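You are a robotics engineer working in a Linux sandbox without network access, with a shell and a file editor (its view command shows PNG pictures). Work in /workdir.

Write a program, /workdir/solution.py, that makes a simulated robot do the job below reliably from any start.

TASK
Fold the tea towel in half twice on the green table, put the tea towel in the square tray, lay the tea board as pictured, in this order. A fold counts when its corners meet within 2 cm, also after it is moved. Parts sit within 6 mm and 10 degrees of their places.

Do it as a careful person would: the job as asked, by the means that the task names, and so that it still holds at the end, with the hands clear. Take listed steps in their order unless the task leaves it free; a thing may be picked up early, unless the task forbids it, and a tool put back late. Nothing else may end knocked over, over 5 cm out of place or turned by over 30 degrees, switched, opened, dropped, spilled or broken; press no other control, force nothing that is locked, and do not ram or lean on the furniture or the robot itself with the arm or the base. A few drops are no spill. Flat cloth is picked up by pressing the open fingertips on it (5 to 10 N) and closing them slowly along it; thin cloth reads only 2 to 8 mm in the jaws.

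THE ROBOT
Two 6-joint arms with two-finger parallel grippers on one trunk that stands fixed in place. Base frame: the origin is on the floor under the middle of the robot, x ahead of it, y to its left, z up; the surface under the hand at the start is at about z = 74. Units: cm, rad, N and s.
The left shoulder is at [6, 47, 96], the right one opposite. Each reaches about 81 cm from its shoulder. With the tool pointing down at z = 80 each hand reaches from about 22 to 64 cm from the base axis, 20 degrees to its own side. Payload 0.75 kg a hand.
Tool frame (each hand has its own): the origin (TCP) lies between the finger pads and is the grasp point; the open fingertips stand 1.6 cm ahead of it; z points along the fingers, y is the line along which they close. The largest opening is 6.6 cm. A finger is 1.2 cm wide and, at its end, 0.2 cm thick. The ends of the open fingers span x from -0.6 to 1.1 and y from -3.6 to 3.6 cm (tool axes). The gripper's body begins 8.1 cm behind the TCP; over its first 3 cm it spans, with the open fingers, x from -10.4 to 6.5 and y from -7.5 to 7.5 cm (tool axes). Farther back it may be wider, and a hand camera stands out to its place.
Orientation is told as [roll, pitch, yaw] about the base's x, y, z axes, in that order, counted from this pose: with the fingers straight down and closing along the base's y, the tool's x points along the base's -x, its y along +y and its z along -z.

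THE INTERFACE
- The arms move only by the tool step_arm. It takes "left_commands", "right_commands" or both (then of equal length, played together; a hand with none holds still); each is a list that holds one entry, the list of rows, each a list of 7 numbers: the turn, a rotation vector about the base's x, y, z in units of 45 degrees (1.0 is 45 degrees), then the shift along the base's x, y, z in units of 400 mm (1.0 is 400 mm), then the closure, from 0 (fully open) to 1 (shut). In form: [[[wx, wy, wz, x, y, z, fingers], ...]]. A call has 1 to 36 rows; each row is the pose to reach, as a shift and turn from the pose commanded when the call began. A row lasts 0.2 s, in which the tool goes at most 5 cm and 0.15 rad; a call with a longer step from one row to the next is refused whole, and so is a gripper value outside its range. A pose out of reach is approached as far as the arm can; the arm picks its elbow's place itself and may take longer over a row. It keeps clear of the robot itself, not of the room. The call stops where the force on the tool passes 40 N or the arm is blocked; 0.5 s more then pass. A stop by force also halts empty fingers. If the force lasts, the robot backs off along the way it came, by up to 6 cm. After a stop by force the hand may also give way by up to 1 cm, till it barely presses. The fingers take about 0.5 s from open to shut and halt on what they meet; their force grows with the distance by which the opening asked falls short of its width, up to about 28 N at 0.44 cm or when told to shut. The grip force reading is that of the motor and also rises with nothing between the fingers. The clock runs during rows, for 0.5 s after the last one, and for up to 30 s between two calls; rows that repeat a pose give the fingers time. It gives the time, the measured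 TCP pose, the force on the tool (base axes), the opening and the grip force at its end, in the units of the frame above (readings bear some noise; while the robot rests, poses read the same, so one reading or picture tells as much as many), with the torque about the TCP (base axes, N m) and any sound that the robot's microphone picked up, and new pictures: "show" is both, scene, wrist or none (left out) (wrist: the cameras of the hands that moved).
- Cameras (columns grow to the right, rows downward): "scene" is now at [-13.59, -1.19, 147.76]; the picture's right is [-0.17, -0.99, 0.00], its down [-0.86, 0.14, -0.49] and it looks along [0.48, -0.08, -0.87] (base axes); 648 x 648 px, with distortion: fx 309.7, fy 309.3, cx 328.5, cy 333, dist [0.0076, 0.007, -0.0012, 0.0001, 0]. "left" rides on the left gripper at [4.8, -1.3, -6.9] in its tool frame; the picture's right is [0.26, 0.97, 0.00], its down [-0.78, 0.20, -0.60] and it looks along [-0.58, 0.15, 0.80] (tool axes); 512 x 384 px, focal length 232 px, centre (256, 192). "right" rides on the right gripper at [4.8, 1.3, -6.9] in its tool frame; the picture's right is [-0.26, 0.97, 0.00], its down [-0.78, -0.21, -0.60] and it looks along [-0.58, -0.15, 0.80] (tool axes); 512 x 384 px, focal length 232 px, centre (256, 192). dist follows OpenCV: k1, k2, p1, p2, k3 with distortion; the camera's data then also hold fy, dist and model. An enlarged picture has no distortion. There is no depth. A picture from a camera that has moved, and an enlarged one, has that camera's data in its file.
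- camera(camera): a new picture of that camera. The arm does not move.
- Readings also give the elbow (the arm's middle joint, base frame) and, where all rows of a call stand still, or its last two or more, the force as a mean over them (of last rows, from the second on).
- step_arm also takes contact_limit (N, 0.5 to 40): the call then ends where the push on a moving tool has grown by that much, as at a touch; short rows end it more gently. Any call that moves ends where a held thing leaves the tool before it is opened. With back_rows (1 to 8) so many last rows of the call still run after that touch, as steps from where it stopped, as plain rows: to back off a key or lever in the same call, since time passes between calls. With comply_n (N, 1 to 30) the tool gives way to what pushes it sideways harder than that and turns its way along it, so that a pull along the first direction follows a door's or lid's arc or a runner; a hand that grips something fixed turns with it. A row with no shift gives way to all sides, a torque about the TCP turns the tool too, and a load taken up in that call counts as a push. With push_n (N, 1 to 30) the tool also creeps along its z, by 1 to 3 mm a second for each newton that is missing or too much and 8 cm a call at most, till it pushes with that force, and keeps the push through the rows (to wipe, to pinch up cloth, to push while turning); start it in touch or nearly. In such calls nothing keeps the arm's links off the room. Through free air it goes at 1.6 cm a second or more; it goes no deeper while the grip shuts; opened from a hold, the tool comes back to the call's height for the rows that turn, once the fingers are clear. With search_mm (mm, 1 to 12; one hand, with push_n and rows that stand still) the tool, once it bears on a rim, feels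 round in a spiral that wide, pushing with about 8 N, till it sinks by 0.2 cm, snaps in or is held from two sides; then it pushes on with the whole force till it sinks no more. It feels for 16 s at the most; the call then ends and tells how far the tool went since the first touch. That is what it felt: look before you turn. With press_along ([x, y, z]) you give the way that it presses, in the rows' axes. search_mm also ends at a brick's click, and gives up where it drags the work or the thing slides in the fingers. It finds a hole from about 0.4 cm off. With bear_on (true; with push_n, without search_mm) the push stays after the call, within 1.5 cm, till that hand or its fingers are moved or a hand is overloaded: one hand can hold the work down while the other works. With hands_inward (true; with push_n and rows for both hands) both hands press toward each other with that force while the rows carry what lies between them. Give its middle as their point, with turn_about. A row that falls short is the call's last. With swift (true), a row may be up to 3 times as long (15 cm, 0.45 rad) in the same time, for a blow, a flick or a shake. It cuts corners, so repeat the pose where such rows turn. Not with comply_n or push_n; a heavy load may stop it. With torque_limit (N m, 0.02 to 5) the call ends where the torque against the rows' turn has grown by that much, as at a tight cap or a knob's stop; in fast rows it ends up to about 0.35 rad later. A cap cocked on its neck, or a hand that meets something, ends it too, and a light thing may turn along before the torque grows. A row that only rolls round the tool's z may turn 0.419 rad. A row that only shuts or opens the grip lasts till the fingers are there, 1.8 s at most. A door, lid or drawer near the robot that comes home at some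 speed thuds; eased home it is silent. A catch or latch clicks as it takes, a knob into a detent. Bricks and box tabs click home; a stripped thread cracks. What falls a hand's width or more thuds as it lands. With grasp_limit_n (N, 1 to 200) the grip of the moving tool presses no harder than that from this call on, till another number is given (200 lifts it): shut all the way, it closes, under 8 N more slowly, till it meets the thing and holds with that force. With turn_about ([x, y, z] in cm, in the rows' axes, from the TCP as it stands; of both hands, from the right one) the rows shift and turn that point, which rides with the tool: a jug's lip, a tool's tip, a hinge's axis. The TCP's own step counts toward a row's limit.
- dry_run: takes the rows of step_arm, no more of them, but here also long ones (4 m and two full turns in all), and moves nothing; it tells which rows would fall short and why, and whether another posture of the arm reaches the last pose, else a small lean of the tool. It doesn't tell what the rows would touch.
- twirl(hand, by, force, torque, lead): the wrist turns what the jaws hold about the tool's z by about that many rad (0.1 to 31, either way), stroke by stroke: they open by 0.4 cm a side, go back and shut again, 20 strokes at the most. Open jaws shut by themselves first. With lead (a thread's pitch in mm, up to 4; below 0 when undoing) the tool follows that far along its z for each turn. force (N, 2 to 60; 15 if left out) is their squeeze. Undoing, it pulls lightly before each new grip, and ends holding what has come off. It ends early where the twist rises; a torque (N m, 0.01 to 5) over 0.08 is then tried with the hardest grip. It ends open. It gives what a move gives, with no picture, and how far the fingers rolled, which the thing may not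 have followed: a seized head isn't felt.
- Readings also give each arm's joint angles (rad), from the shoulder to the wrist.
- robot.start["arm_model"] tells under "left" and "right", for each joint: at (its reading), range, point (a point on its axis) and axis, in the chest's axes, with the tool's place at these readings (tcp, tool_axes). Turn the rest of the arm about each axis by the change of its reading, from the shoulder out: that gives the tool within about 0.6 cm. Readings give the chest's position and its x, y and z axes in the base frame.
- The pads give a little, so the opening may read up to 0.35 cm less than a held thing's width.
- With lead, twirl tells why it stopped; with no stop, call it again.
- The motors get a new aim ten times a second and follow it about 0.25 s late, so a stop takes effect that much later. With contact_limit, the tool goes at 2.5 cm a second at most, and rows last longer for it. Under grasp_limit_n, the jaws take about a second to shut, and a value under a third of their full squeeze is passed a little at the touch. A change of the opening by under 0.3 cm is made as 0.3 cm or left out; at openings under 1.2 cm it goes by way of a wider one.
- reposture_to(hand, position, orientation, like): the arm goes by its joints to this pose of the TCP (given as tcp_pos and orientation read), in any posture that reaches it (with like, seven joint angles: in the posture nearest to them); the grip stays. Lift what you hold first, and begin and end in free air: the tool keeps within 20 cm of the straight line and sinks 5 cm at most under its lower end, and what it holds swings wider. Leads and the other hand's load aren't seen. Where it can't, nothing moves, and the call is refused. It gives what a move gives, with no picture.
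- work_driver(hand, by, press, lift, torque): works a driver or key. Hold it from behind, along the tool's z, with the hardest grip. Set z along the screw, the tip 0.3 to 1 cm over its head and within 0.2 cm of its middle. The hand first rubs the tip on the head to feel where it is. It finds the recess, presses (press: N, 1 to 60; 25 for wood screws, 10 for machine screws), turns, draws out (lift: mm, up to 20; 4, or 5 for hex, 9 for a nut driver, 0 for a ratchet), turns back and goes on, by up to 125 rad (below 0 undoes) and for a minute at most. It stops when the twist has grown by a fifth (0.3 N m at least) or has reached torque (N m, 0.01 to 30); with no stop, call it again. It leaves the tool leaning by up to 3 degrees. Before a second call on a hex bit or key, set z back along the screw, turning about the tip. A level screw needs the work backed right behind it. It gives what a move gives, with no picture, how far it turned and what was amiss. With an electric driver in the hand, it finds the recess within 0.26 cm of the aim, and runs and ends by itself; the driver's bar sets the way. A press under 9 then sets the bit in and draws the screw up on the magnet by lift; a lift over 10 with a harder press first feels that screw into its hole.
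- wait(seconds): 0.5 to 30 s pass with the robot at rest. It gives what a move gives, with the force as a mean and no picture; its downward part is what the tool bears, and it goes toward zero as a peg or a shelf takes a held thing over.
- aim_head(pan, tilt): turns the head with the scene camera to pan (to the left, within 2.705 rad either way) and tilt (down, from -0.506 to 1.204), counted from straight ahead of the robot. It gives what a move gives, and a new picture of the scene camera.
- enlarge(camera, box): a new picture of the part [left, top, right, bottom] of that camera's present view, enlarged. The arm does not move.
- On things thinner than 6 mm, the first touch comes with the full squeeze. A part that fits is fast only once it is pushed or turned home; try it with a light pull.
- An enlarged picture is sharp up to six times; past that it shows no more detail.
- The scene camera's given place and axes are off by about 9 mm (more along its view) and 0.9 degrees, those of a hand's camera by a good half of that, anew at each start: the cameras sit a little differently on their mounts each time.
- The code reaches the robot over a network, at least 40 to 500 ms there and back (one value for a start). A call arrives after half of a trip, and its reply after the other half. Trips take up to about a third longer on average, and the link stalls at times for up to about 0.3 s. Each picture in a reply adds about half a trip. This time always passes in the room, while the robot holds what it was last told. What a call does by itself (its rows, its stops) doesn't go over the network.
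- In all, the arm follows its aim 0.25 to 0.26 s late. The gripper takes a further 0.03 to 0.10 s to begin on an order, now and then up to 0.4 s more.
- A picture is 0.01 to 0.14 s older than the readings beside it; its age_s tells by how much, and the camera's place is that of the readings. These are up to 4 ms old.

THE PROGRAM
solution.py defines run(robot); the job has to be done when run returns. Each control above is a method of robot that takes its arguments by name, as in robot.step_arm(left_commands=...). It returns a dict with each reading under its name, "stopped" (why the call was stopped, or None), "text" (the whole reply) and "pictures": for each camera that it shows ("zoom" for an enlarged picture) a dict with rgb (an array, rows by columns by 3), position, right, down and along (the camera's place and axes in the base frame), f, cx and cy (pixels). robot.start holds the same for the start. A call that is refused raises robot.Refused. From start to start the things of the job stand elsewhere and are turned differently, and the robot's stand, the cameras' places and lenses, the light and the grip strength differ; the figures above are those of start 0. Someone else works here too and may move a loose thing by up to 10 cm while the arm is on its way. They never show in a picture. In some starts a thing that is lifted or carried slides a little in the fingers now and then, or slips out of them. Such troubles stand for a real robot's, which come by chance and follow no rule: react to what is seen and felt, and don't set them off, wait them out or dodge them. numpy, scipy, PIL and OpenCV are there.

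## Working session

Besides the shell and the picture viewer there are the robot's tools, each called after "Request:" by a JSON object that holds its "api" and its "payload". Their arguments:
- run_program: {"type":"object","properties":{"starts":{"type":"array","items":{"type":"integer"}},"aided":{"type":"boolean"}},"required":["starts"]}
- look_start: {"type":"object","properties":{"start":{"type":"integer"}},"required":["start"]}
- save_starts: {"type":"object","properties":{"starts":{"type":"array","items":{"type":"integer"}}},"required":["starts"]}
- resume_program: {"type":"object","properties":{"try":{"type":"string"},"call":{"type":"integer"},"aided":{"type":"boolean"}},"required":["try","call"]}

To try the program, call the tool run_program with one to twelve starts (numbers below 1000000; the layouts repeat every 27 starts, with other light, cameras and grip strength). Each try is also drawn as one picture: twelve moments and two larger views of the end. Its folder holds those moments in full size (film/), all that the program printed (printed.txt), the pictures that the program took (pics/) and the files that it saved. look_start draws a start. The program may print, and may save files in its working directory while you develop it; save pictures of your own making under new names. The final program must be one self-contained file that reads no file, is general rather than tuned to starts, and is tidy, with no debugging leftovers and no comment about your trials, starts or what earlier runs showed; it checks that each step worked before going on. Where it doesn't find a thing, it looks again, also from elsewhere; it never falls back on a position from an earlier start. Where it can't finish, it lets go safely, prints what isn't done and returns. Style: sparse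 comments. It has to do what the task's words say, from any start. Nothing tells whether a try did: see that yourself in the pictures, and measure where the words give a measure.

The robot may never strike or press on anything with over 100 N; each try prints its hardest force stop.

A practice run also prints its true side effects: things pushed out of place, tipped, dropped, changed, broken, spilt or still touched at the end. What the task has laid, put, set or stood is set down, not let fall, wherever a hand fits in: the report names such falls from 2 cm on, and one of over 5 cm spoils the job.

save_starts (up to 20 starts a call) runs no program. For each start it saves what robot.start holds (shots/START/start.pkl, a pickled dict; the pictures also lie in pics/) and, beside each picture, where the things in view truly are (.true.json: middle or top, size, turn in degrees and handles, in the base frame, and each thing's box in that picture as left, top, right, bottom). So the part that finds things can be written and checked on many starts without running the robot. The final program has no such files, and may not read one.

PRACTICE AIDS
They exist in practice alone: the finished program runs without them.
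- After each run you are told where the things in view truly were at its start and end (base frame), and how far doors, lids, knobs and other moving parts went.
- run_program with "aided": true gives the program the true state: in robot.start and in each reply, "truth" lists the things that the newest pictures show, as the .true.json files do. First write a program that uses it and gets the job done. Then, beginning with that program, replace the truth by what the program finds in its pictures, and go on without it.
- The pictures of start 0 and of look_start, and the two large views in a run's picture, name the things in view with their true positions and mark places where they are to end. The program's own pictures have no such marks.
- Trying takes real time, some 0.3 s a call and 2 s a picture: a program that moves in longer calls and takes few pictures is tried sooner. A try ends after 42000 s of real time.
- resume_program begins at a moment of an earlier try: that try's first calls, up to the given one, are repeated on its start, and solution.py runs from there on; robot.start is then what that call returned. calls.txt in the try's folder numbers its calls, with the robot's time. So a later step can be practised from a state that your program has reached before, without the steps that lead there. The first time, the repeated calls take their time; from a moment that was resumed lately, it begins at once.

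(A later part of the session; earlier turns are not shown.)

View /workdir/pics/a.png

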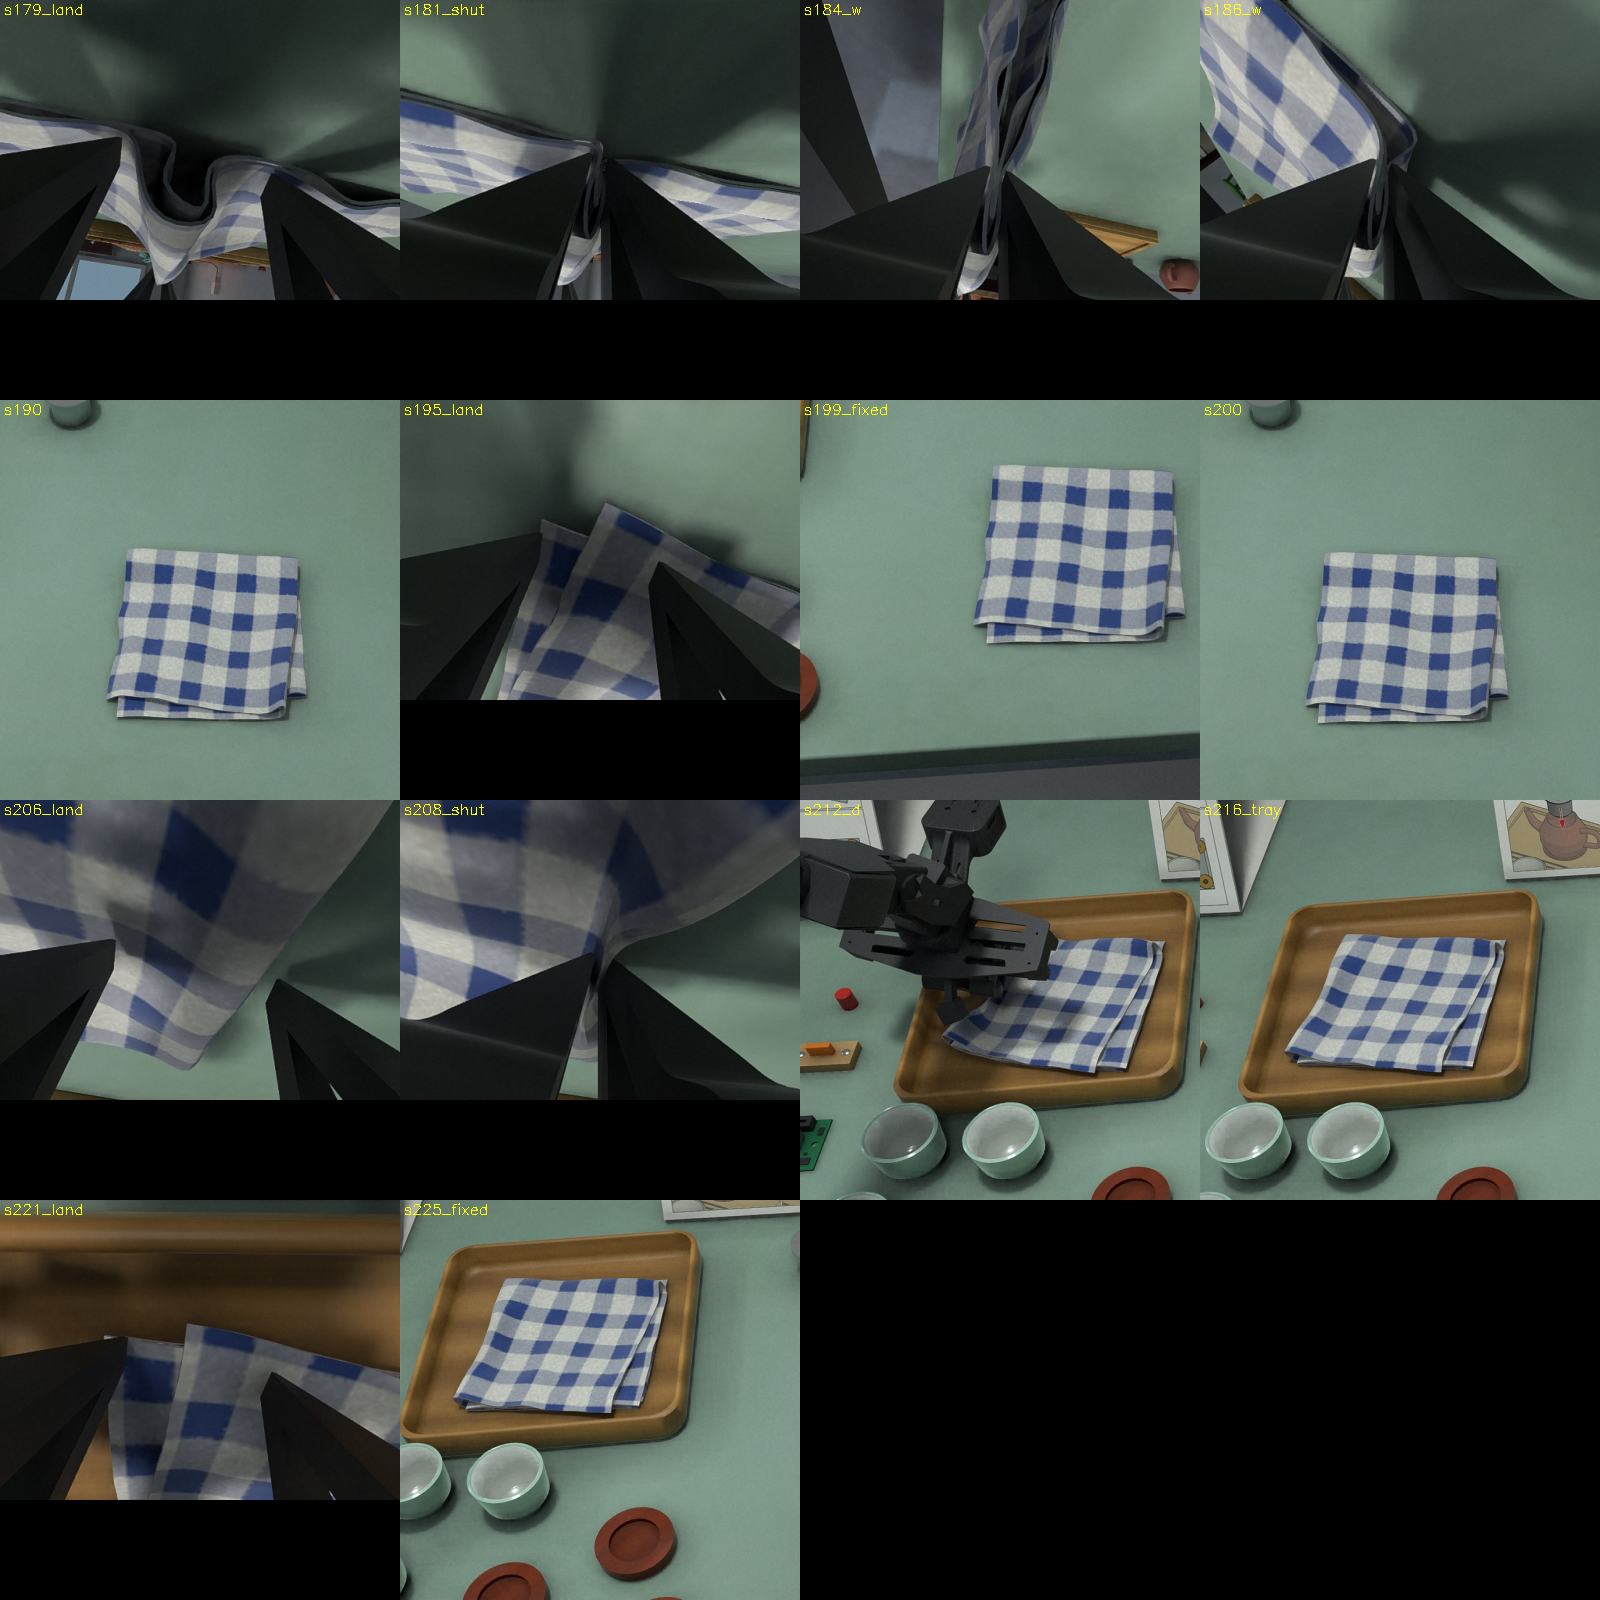

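```bash
cd /workdir && ls && cat build.sh && wc -l src/*.py exp/*.py
```

```text
L.py
build.sh
calfit.py
calmod.py
calmod2.py
calplan.py
calrep.py
col.py
cv.py
data
det.py
exp
fake.py
ff.py
fr.py
fz.py
kin.py
kinfit.py
last.sh
lg.sh
mont.py
obs.pkl
off.py
pics
plans.py
potp.py
prof.py
r.sh
runs
sc.py
seq.py
shots
show_truth.py
sight.pkl
slots
solution.py
src
start0
t.py
tp.py
tp2.py
vis.py
zones.py
zz.py
#!/bin/bash
# build.sh            -> final; build.sh exp/eN.py -> with dev hooks
cd /workdir
if [ -z "$1" ]; then cat src/*.py > solution.py; else cat src/*.py exp/dev.py "$@" > solution.py; fi
python3 -c "import ast;ast.parse(open('solution.py').read())"
   461 src/a_core.py
   195 src/b_board.py
   129 src/c_things.py
   167 src/d_scene.py
   133 src/e_porter.py
   263 src/f_hands.py
   155 src/g_cloth.py
   433 src/h_folder.py
   103 exp/dev.py
    15 exp/e1.py
     4 exp/e10.py
     6 exp/e11.py
     7 exp/e12.py
    18 exp/e13.py
    22 exp/e14.py
    25 exp/e15.py
     8 exp/e16.py
    13 exp/e17.py
    37 exp/e18.py
    12 exp/e19.py
    22 exp/e2.py
    10 exp/e3.py
    25 exp/e4.py
     6 exp/e5.py
    24 exp/e6.py
    22 exp/e7.py
    16 exp/e8.py
    17 exp/e9.py
    67 exp/lib0.py
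    96 exp/t2.py
    41 exp/t3.py
    10 exp/t4.py
    29 exp/t5.py
    57 exp/t6.py
    50 exp/t7.py
    18 exp/t8.py
    86 exp/tl.py
  2802 total
```

```bash
cd /workdir && cat src/h_folder.py
```

```text
# ---------------------------------------------------------------- handling the towel

PAD = np.array([0.5, 0.0, TIP])
SIDE = {"left": 1, "right": -1}
AHEAD = np.array([1.0, 0.0])
PRESSING = {"press_along": [0, 0, -1]}
PITCHES = np.radians([0, 12, 22, 30, 36, 42, 48, 54, -12, -22, -30])
CARRY_PITCHES = np.radians([12, 22, 30, 36, 42])
TRAIL = 9.0
DRIFT = 0.6


def touching(point, axes):
    return point - axes @ PAD, axes


def holding(hand, xy, height, yaw, lean=np.zeros(2)):
    """The pose with the fingertips at a point, leant along a vector and as much farther out as the reach needs."""
    point = at(xy, TABLE + height)
    leans = lean + np.arange(0, 1.3, 0.01)[:, None] * heading(bearing(hand, point))
    fingers = at(unit(leans) * np.sin(norm(leans))[:, None], -np.cos(norm(leans)))
    stretch = norm(point - (HAND_LENGTH + TIP) * fingers - SHOULDER[hand])
    lean = leans[np.argmin(np.maximum(stretch, 57.0))]
    return touching(point, tool(yaw, norm(lean), angle_of(lean)))


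def hand_gap(step):
    left, right = (position + gripper_points(4.0)[0] @ axes.T for position, axes in step.values())
    return cdist(left, right).min()


def inward_lean(span):
    """How far two hands have to lean toward each other to pinch a span apart without touching."""
    return np.clip(1.0 - 0.034 * span, 0.25, 0.75)


def blend(first, last, part):
    return first + part * (last - first)


@dataclass
class Grip:
    """A place to pinch the cloth. The fingers close across the yaw and lean along it."""
    xy: np.ndarray
    yaw: float
    pitch: float = 0.0
    tilt: float = 0.0
    floor: float = TABLE

    def pose(self, height=0.0):
        axes = turn(self.tilt * at(heading(self.yaw), 0.0)) @ tool(self.yaw, self.pitch, self.yaw)
        return touching(at(self.xy, self.floor + height + 0.6 * abs(np.sin(self.pitch))), axes)

    @property
    def lean(self):
        return self.pitch * heading(self.yaw)


def poses(grips, height=0.0):
    return {hand: grip.pose(height) for hand, grip in grips.items()}


class Folder:
    """Spreads the towel, folds it twice and lays it in the tray."""

    def __init__(self, rig, scene, porter):
        self.rig, self.scene, self.porter = rig, scene, porter
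        self.place = scene.folding_place()
        self.home = self.place - 2.3 * AHEAD
        self.room = None

    def prepare(self):
        """Look over the table, clear the folding place and see how the towel lies."""
        self.scene.survey()
        self.porter.clear(within(at(self.place, 0.0), FOLDING_SIZE, MAP.xy))
        self.room = Room(self.scene.heights(towel=0))
        if not self.scene.towel.any():
            raise Trouble("the towel is not in sight")
        return self.look(MAP.outline(self.scene.towel))

    def look(self, points, margin=3.0, floor=TABLE):
        view = self.rig.look("scene", at(points, floor), margin)
        middle = (np.min(points, 0) + np.max(points, 0)) / 2
        return Cloth(view, middle, floor, grown(self.scene.pixels_of_things(view), 3), self.scene.ground)

    def effort(self, steps, opening=4.0, apart=2.4):
        """What a series of poses of one or both hands costs; infinite if one is blocked or out of reach."""
        worst = max(strain(hand, *pose) for step in steps for hand, pose in step.items())
        if worst > 1:
            return np.inf
        spare = min(self.room.spare(*pose, opening) for step in steps for pose in step.values())
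        gap = min(hand_gap(step) for step in steps) if len(steps[0]) == 2 else np.inf
        if spare < 0.1 or gap < apart:
            return np.inf
        return 1.5 * worst ** 2 + 3 * max(0, 1 - spare) + 0.5 * max(0, 4 - gap)

    def grips_at(self, hand, xy, yaw, turns=(0.0,), pitches=PITCHES, floor=TABLE):
        """The ways to pinch at a point with their costs, the best first."""
        grips = [(Grip(xy, yaw + turned, pitch, floor=floor), 1.5 * abs(turned) + abs(pitch)) for turned in turns for pitch in pitches]
        ways = [(cost + self.effort([{hand: grip.pose()}]), grip) for grip, cost in grips]
        return sorted((way for way in ways if way[0] < np.inf), key=lambda way: way[0])

    def follow(self, steps, **options):
        """Go through poses; tells whether that went undisturbed."""
        return not self.rig.move({hand: [(*step[hand], None) for step in steps] for hand in steps[0]}, **options)

    def lift(self, steps):
        """Go through poses after a pinch. The first one takes the pressure off, so that the others are met."""
        return self.follow(steps[:1], speed=1.5) and self.follow(steps[1:], speed=2.5, spin=0.09)

    def tips(self, hand):
        position, axes = self.rig.pose(hand)
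        return position + axes @ PAD

    def holds(self, hand):
        return self.rig.closure[hand] == 1 and 0.08 < self.rig.opening(hand) < 2.0

    def hover(self, grips, width):
        self.rig.move({hand: [(*grip.pose(15), width), (*grip.pose(4), None)] for hand, grip in grips.items()})

    def press(self, grips, push, slant=np.zeros(2)):
        """Bring the fingertips down on the cloth, from a little aside if slanting; tells whether nothing was in the way."""
        for height, part in ((2, 1.0), (0.7, 0.15)):
            aims = {hand: replace(grip, xy=grip.xy + part * slant - DRIFT * heading(bearing(hand, grip.xy)))
                    for hand, grip in grips.items()}
            if not self.follow([poses(aims, height)], rows=2):
                return False
        self.rig.move({hand: [(None, None, None)] for hand in grips}, rows=5, push_n=push, **PRESSING)
        return True

    def pinch(self, grips, width, slant=np.zeros(2)):
        """Press the open fingertips on the cloth and close them."""
        rig = self.rig
        self.hover(grips, width)
        empty = grips
        for attempt in range(3):
            if not self.press(empty, 6.0 + attempt, slant):
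                return False
            rig.move({hand: [(None, None, 0.0)] for hand in empty}, rows=6, push_n=6.0 + attempt, grasp_limit_n=200, **PRESSING)
            empty = {hand: grip for hand, grip in empty.items() if not self.holds(hand)}
            if not empty:
                break
            rig.move({hand: [(rig.position(hand) + 3 * UP, None, None), (None, None, width + 0.4 * (attempt + 1))]
                      for hand in empty}, rows=2)
        return not empty

    def release(self, hands, width=3.0, sweep=np.zeros(2)):
        """Open the fingers, moving by sweep meanwhile, and take the hands away."""
        rig = self.rig
        dips = {hand: width / 2 * abs(rig.axes(hand)[2, 1]) for hand in hands}
        rig.move({hand: [(rig.position(hand) + at(sweep, dips[hand]), None, width)] for hand in hands}, rows=4)
        rig.move({hand: [(rig.position(hand) + 3 * UP - 3 * rig.axes(hand)[:, 2], None, None)] for hand in hands}, rows=2)
        rig.park()

    def put_down(self):
        """Lay down whatever the hands still hold, on the folding place."""
        rig = self.rig
        hands = [hand for hand in HANDS if self.holds(hand)]
        if len(hands) == 1 and self.tips(hands[0])[2] > TABLE + 8:
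            rig.park([other(hands[0])])
            return self.trail(hands[0])
        if hands:
            rig.move({hand: [(rig.position(hand) - max(self.tips(hand)[2] - TABLE - 2, 0) * UP, None, None)]
                      for hand in hands}, speed=2.5)
        return self.release(HANDS)

    # ------------------------------------------------------------ spreading

    def trail(self, hand):
        """Let the towel hang from one hand and draw it out across the folding place."""
        yaw = bearing(hand, self.place)
        lift = [{hand: holding(hand, blend(self.tips(hand)[:2], self.place, 0.7), 33, yaw)}]
        strokes = [[{hand: holding(hand, self.place + along * direction, height, yaw)}
                    for along, height in ((-12, 38), (-12, 38), (-9, 29), (-1, 19), (7, 9), (11, 4), (11, 1.5))]
                   for direction in heading(np.arange(0.4, 6.3, np.pi / 4))]
        if self.follow(lift, speed=3):
            self.follow(min(strokes, key=self.effort), speed=2.2)
        self.release([hand])

    def spread_by_one(self, cloth, attempt):
        """Draw the towel out by a corner, or by what looks most like one."""
        ways = []
        for index, bend, match in cloth.tips:
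            xy = cloth.outline[index] + (4.5 if match > 0.9 else 2.5) * left_of(cloth.tangents[index])
            for hand in HANDS:
                for cost, grip in self.grips_at(hand, xy, bearing(hand, xy), (0.0, -0.6, 0.6))[:1]:
                    ways.append((0.1 * cost - match - 0.1 * bend - 0.3 * (match > 0.9), hand, grip))
        if not ways:
            raise Trouble("the towel is out of reach")
        _, hand, grip = sorted(ways, key=lambda way: way[0])[attempt % 3 % len(ways)]
        if self.pinch({hand: grip}, 3.6):
            above = holding(hand, blend(grip.xy, cloth.middle, 0.6), 18, grip.yaw, grip.lean)
            self.follow([{hand: grip.pose(4)}, {hand: above}], speed=2.5)
        self.put_down()

    def hanging(self, ahead, height, span):
        """Both hands holding the towel across the folding place, some way ahead of its middle."""
        return {hand: holding(hand, self.place + [ahead, side * span / 2], height, -side * np.pi / 2,
                              [0, -side * inward_lean(span)]) for hand, side in SIDE.items()}

    def lifting(self, grips, middle):
        """From the pinches up to where the towel hangs free, across the folding place."""
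        centre = (grips["left"].xy + grips["right"].xy) / 2
        chord = grips["left"].xy - grips["right"].xy
        span, spin = norm(chord) - 0.6, wrap(np.pi / 2 - angle_of(chord))
        steps = [poses(grips, 3)]
        for xy, height, part in ((blend(centre, middle, 0.3), 10, 0.05), (blend(centre, middle, 0.7), 18, 0.2),
                                 (blend(middle, self.place, 0.2), 24, 0.4), (blend(middle, self.place, 0.5), 28, 0.6),
                                 (blend(middle, self.place, 0.8), 30, 0.8), (self.place, 30, 1.0)):
            across = heading(angle_of(chord) + part * spin)
            steps.append({})
            for hand, side in SIDE.items():
                grip = grips[hand]
                yaw = grip.yaw + part * (spin + wrap(-side * np.pi / 2 - spin - grip.yaw))
                lean = blend(grip.lean, -side * inward_lean(span) * across, min(1, 2 * part))
                steps[-1][hand] = holding(hand, xy + side * span / 2 * across, height, yaw, lean)
        return steps

    def laying(self, span, sense):
        """The stroke that lays the hanging towel down, cut short where the hands do not reach; None if they never do."""
        stroke = ((-17, 30), (-17, 30), (-16, 27.5), (-12.5, 24.5), (-7.5, 21), (-1, 16.5), (5, 11.5), (9.5, 6.5),
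                  (12, 3.5), (12, 0.9))
        for most in (17, 15, 12, 10, 8, 6, 4):
            nearer = min(17 - most, 2) * (sense < 0)
            steps = [self.hanging(min(sense * along - nearer, most), height, span) for along, height in stroke]
            if self.effort(steps, 3.0) < np.inf:
                return steps
        return None

    def plan_spreading(self, cloth):
        """The best way to lift the towel with both hands: the grips, the sense of the stroke, whether it is taut."""
        @cache
        def ways(hand, index, sector):
            xy = cloth.outline[index] + 2.1 * left_of(cloth.tangents[index])
            return self.grips_at(hand, xy, sector * 0.05, (0.0, -0.25, 0.25, -0.5, 0.5))[:16]

        best, plan = -np.inf, None
        for worth, first, second, taut in islice(cloth.pairs(), 120):
            if worth < best + 2:
                break
            along = angle_of(cloth.outline[second] - cloth.outline[first])
            yaws = along + np.clip(wrap(angle_of(cloth.tangents[[first, second]]) - along), -0.5, 0.5) + [0, np.pi]
            for sense, hands in ((1, HANDS[::-1]), (-1, HANDS)):
                if sense * np.sin(along) < -0.2:
                    continue
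                choices = [ways(hand, index, round(yaw / 0.05)) for hand, index, yaw in zip(hands, (first, second), yaws)]
                both = sorted(((a + b, dict(sorted(zip(hands, (one, two))))) for a, one in choices[0] for b, two in choices[1]),
                              key=lambda way: way[0])
                for cost, grips in islice((way for way in both if hand_gap(poses(way[1])) > 2.8), 3):
                    cost += self.effort(self.lifting(grips, cloth.middle), 0.5)
                    if worth - cost > best:
                        best, plan = worth - cost, (grips, sense, taut)
        return plan

    def span(self):
        return norm(self.tips("left") - self.tips("right"))

    def stretch(self):
        """Draw the hands apart by turns till the cloth between them is taut."""
        for hand in HANDS * 4:
            before = self.span()
            if before > 24 or not all(map(self.holds, HANDS)):
                break
            self.rig.move({hand: [(None, None, None)]}, rows=6, push_n=2, press_along=[0, SIDE[hand], 0])
            if self.span() < before + 0.7:
                break

    def spread_by_two(self, cloth, grips, sense, taut):
        """Lift the towel with both hands and lay it down in one stroke that smooths it."""
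        if self.pinch(grips, 3.4) and self.lift(self.lifting(grips, cloth.middle)):
            if not taut:
                self.stretch()
            stroke = self.laying(self.span() - 0.8 * (not taut), sense)
            if stroke and all(map(self.holds, HANDS)) and self.follow(stroke, speed=2.2):
                return self.release(HANDS)
        return self.put_down()

    def lies_flat(self, cloth, leniency):
        if cloth.mask.sum() * cloth.grid.step ** 2 < 0.9 * TOWEL ** 2:
            return False
        sides, stray, lack = cloth.flaws(TOWEL, TOWEL)
        return np.abs(sides).max() < 1.0 * leniency and stray < 0.8 * leniency and lack < 1.0 * leniency

    def spread(self):
        for attempt in range(12):
            cloth = self.prepare()
            if self.lies_flat(cloth, 1 + 0.15 * attempt):
                return cloth
            plan = self.plan_spreading(cloth)
            if plan:
                self.spread_by_two(cloth, *plan)
            else:
                self.spread_by_one(cloth, attempt)
        raise Trouble("the towel could not be spread")

    # ------------------------------------------------------------ folding

    def halving(self, grips, strip):
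        """Lift the towel by its middle line, turn that to point ahead and lay both halves down to its left."""
        centre = (grips["left"].xy + grips["right"].xy) / 2
        chord = grips["right"].xy - grips["left"].xy

        def step(xy, height, part):
            yaw = blend(angle_of(chord), 0.0, part)
            return {hand: holding(hand, xy - side * (norm(chord) / 2 - 0.2) * heading(yaw), height, yaw,
                                  blend(grips[hand].lean, 0.4 * (side > 0) * heading(yaw), part))
                    for hand, side in SIDE.items()}

        start = strip + [0, 9.5]
        lift = [step(centre, height, 0) for height in (3, 10, 16)]
        lift += [step(blend(centre, start, part), 16, part) for part in (*np.linspace(0.1, 1, 10), 1, 1)]
        stroke = ((8, 13), (2, 8.5), (-3, 4), (-6.5, 1.5), (-6.6, 0.7))
        return lift, [step(strip + [0, y], height, 1) for y, height in stroke]

    def fold_once(self, cloth):
        middles, across = cloth.middle_line()
        grips = {}
        for hand, middle in zip(HANDS, middles):
            ways = self.grips_at(hand, middle + 1.9 * SIDE[hand] * across + 0.6 * left_of(across), angle_of(across))
            if not ways:
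                return False
            grips[hand] = ways[0][1]
        plans = []
        for shift in np.arange(-8, 8.1, 2):
            strip = self.home + [0, shift]
            lift, lay = self.halving(grips, strip)
            later = self.effort([{hand: Grip(strip + [0, 5 * side], -side * np.pi / 2, 0.6).pose() for hand, side in SIDE.items()}],
                                apart=1.0)
            plans.append((self.effort([poses(grips)] + lift + lay, 3.0) + min(later, 20) + 0.05 * abs(shift), lift, lay))
        cost, lift, lay = min(plans, key=lambda plan: plan[0])
        if cost < np.inf and self.pinch(grips, 3.0) and self.lift(lift) and self.follow(lay, speed=1.5):
            self.release(HANDS)
            return True
        self.put_down()
        return False

    def quartering(self, grips, span, crease):
        """Lift the halved towel by its middle line and draw it out toward a crease, both halves trailing.

        The hands tilt as far back as they can: that keeps the layers from shifting on each other as they bend.
        """
        centre, yaw = (grips["left"].xy + grips["right"].xy) / 2, grips["left"].yaw

        def step(xy, height, tilt=0.0, yaw=-np.pi / 2):
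            both = {hand: Grip(xy - side * span / 2 * heading(yaw), yaw + np.pi * (side < 0), 0.57, -side * tilt)
                    .pose(height - 1.5 * (side > 0)) for hand, side in SIDE.items()}
            hard = max(strain(hand, *pose) for hand, pose in both.items()) > 0.7
            return step(xy, height, tilt - 0.05) if hard and tilt > 0 else both

        lift = [step(centre, height, yaw=yaw) for height in (5, 10, 16)] + [step(crease - 15 * AHEAD, 16)] * 3
        stroke = ((-14.5, 13, 0), (-11, 10, 0.35), (-7.5, 8, 0.7), (-3.5, 6.8, 1.0), (-1.2, 4.3, 0.8), (0, 2, 0.55))
        return lift, [step(crease + ahead * AHEAD, height, tilt) for ahead, height, tilt in stroke]

    def fold_again(self, cloth):
        """The right hand raises a ridge in both layers, the left one takes its other end, and both fold along it."""
        middles, across = cloth.middle_line()
        right = Grip(middles[1] - 3.1 * across, angle_of(-across), 0.56)
        pulled = Grip(right.xy + 1.3 * across, right.yaw, right.pitch)
        left = Grip(middles[0] + 2.5 * across, angle_of(across), 0.72)
        grips = {"left": left, "right": pulled}
        plans = []
        for ahead in (-0.5,):
            for aside in (0,):
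                crease = self.place + [ahead, aside]
                later = self.grips_at("left", crease, -np.pi / 2, pitches=CARRY_PITCHES)
                lift, lay = self.quartering(grips, 10.0, crease)
                plans.append((self.effort(lift + lay, 1.0, 1.0) + (later[0][0] if later else 20), crease))
        cost, crease = min(plans, key=lambda plan: plan[0])
        cost += self.effort([{"right": right.pose()}]) + self.effort([{"left": left.pose(), "right": pulled.pose(4)}])
        if (cost < np.inf and self.pinch({"right": right}, 3.7)
                and self.lift([{"right": right.pose(2)}, {"right": pulled.pose(4)}])
                and self.pinch({"left": left}, 4.9)):
            lift, lay = self.quartering(grips, (self.tips("right") - self.tips("left"))[:2] @ across + 0.3, crease)
            if self.lift(lift) and self.follow(lay, speed=1.8):
                self.release(HANDS, 3.0, 1.3 * AHEAD)
                return True
        self.put_down()
        return False

    def coax(self, edge, inward, step, floor):
        """Draw a top layer that lies a step short up to the edge: one finger pins the layers below, the other slides it."""
        rig, width = self.rig, step + 2.2
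        xy = edge + (0.6 + width / 2) * inward
        ways = [way for facing in (-1, 1) for way in self.grips_at("left", xy, angle_of(facing * left_of(inward)), floor=floor)]
        if not ways:
            return
        grips = {"left": min(ways, key=lambda way: way[0])[1]}
        self.hover(grips, width)
        if self.press(grips, 3.0):
            rig.move({"left": [(None, None, width - step + 0.5)]}, rows=4, push_n=3.0, **PRESSING)
        rig.go("left", rig.position("left") + 3 * UP, rows=2)
        rig.park()

    # ------------------------------------------------------------ into the tray

    def drawing(self, grip, outward, onward, swing):
        """Draw the folded towel by its crease, like a trailer, over the tray's rim till it lies along onward."""
        first, last = grip.xy - TRAIL * outward, self.scene.tray[:2] + (5.0 - TRAIL) * onward
        t, reach = np.linspace(0, 1, 18)[:, None], swing * norm(last - first)
        axle = ((1 - t) ** 2 * ((1 + 2 * t) * first + 3 * t * reach * outward)
                + t ** 2 * ((3 - 2 * t) * last - 1.2 * (1 - t) * norm(last - first) * onward))
        facing = np.vstack([outward, unit(np.gradient(axle, axis=0))[1:-1], onward])
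        way = axle + TRAIL * facing
        to_go = np.cumsum(norm(np.diff(way, axis=0, append=way[-1:]))[::-1])[::-1]
        heights = np.interp(to_go, [0, 2.5, 10, 22, 29], [1.3, 2.5, 5.8, 6.0, 2.5])
        tilts = np.interp(to_go, [0, 4, 24, to_go[0]], [0.1, 0.4, 0.4, 0.0])
        turns = wrap(angle_of(facing) - angle_of(outward))
        return [{"left": holding("left", xy, height, grip.yaw + turned, grip.pitch * heading(grip.yaw + turned) + tilt * along)}
                for xy, along, turned, height, tilt in zip(way, facing, turns, heights, tilts)]

    def to_tray(self, cloth):
        near_left, near_right, far_right, far_left = cloth.corners
        outward = left_of(unit(near_right - near_left))
        middle = (near_left + near_right + far_right + far_left) / 4
        xy = middle + (((near_left + near_right) / 2 - middle) @ outward + 13.0) * outward
        square = np.pi / 2 + wrap(4 * self.scene.tray[2]) / 4
        plans = []
        for cost, grip in self.grips_at("left", xy, angle_of(-left_of(outward)), pitches=CARRY_PITCHES)[:1]:
            grip.tilt = -0.05
            for askew in (0.2,):
                for swing in (0.3,):
                    steps = self.drawing(grip, outward, heading(square - askew), swing)
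                    plans.append((cost + self.effort(steps, 1.0), grip, steps, heading(square - askew)))
        cost, grip, steps, onward = min(plans, key=lambda plan: plan[0], default=(np.inf,) * 4)
        if cost == np.inf:
            raise Trouble("there is no way to the tray")
        if self.pinch({"left": grip}, 5.0, 1.6 * outward) and self.lift(steps):
            self.release(["left"], 2.8, 1.4 * onward)
            return True
        self.put_down()
        return False
```

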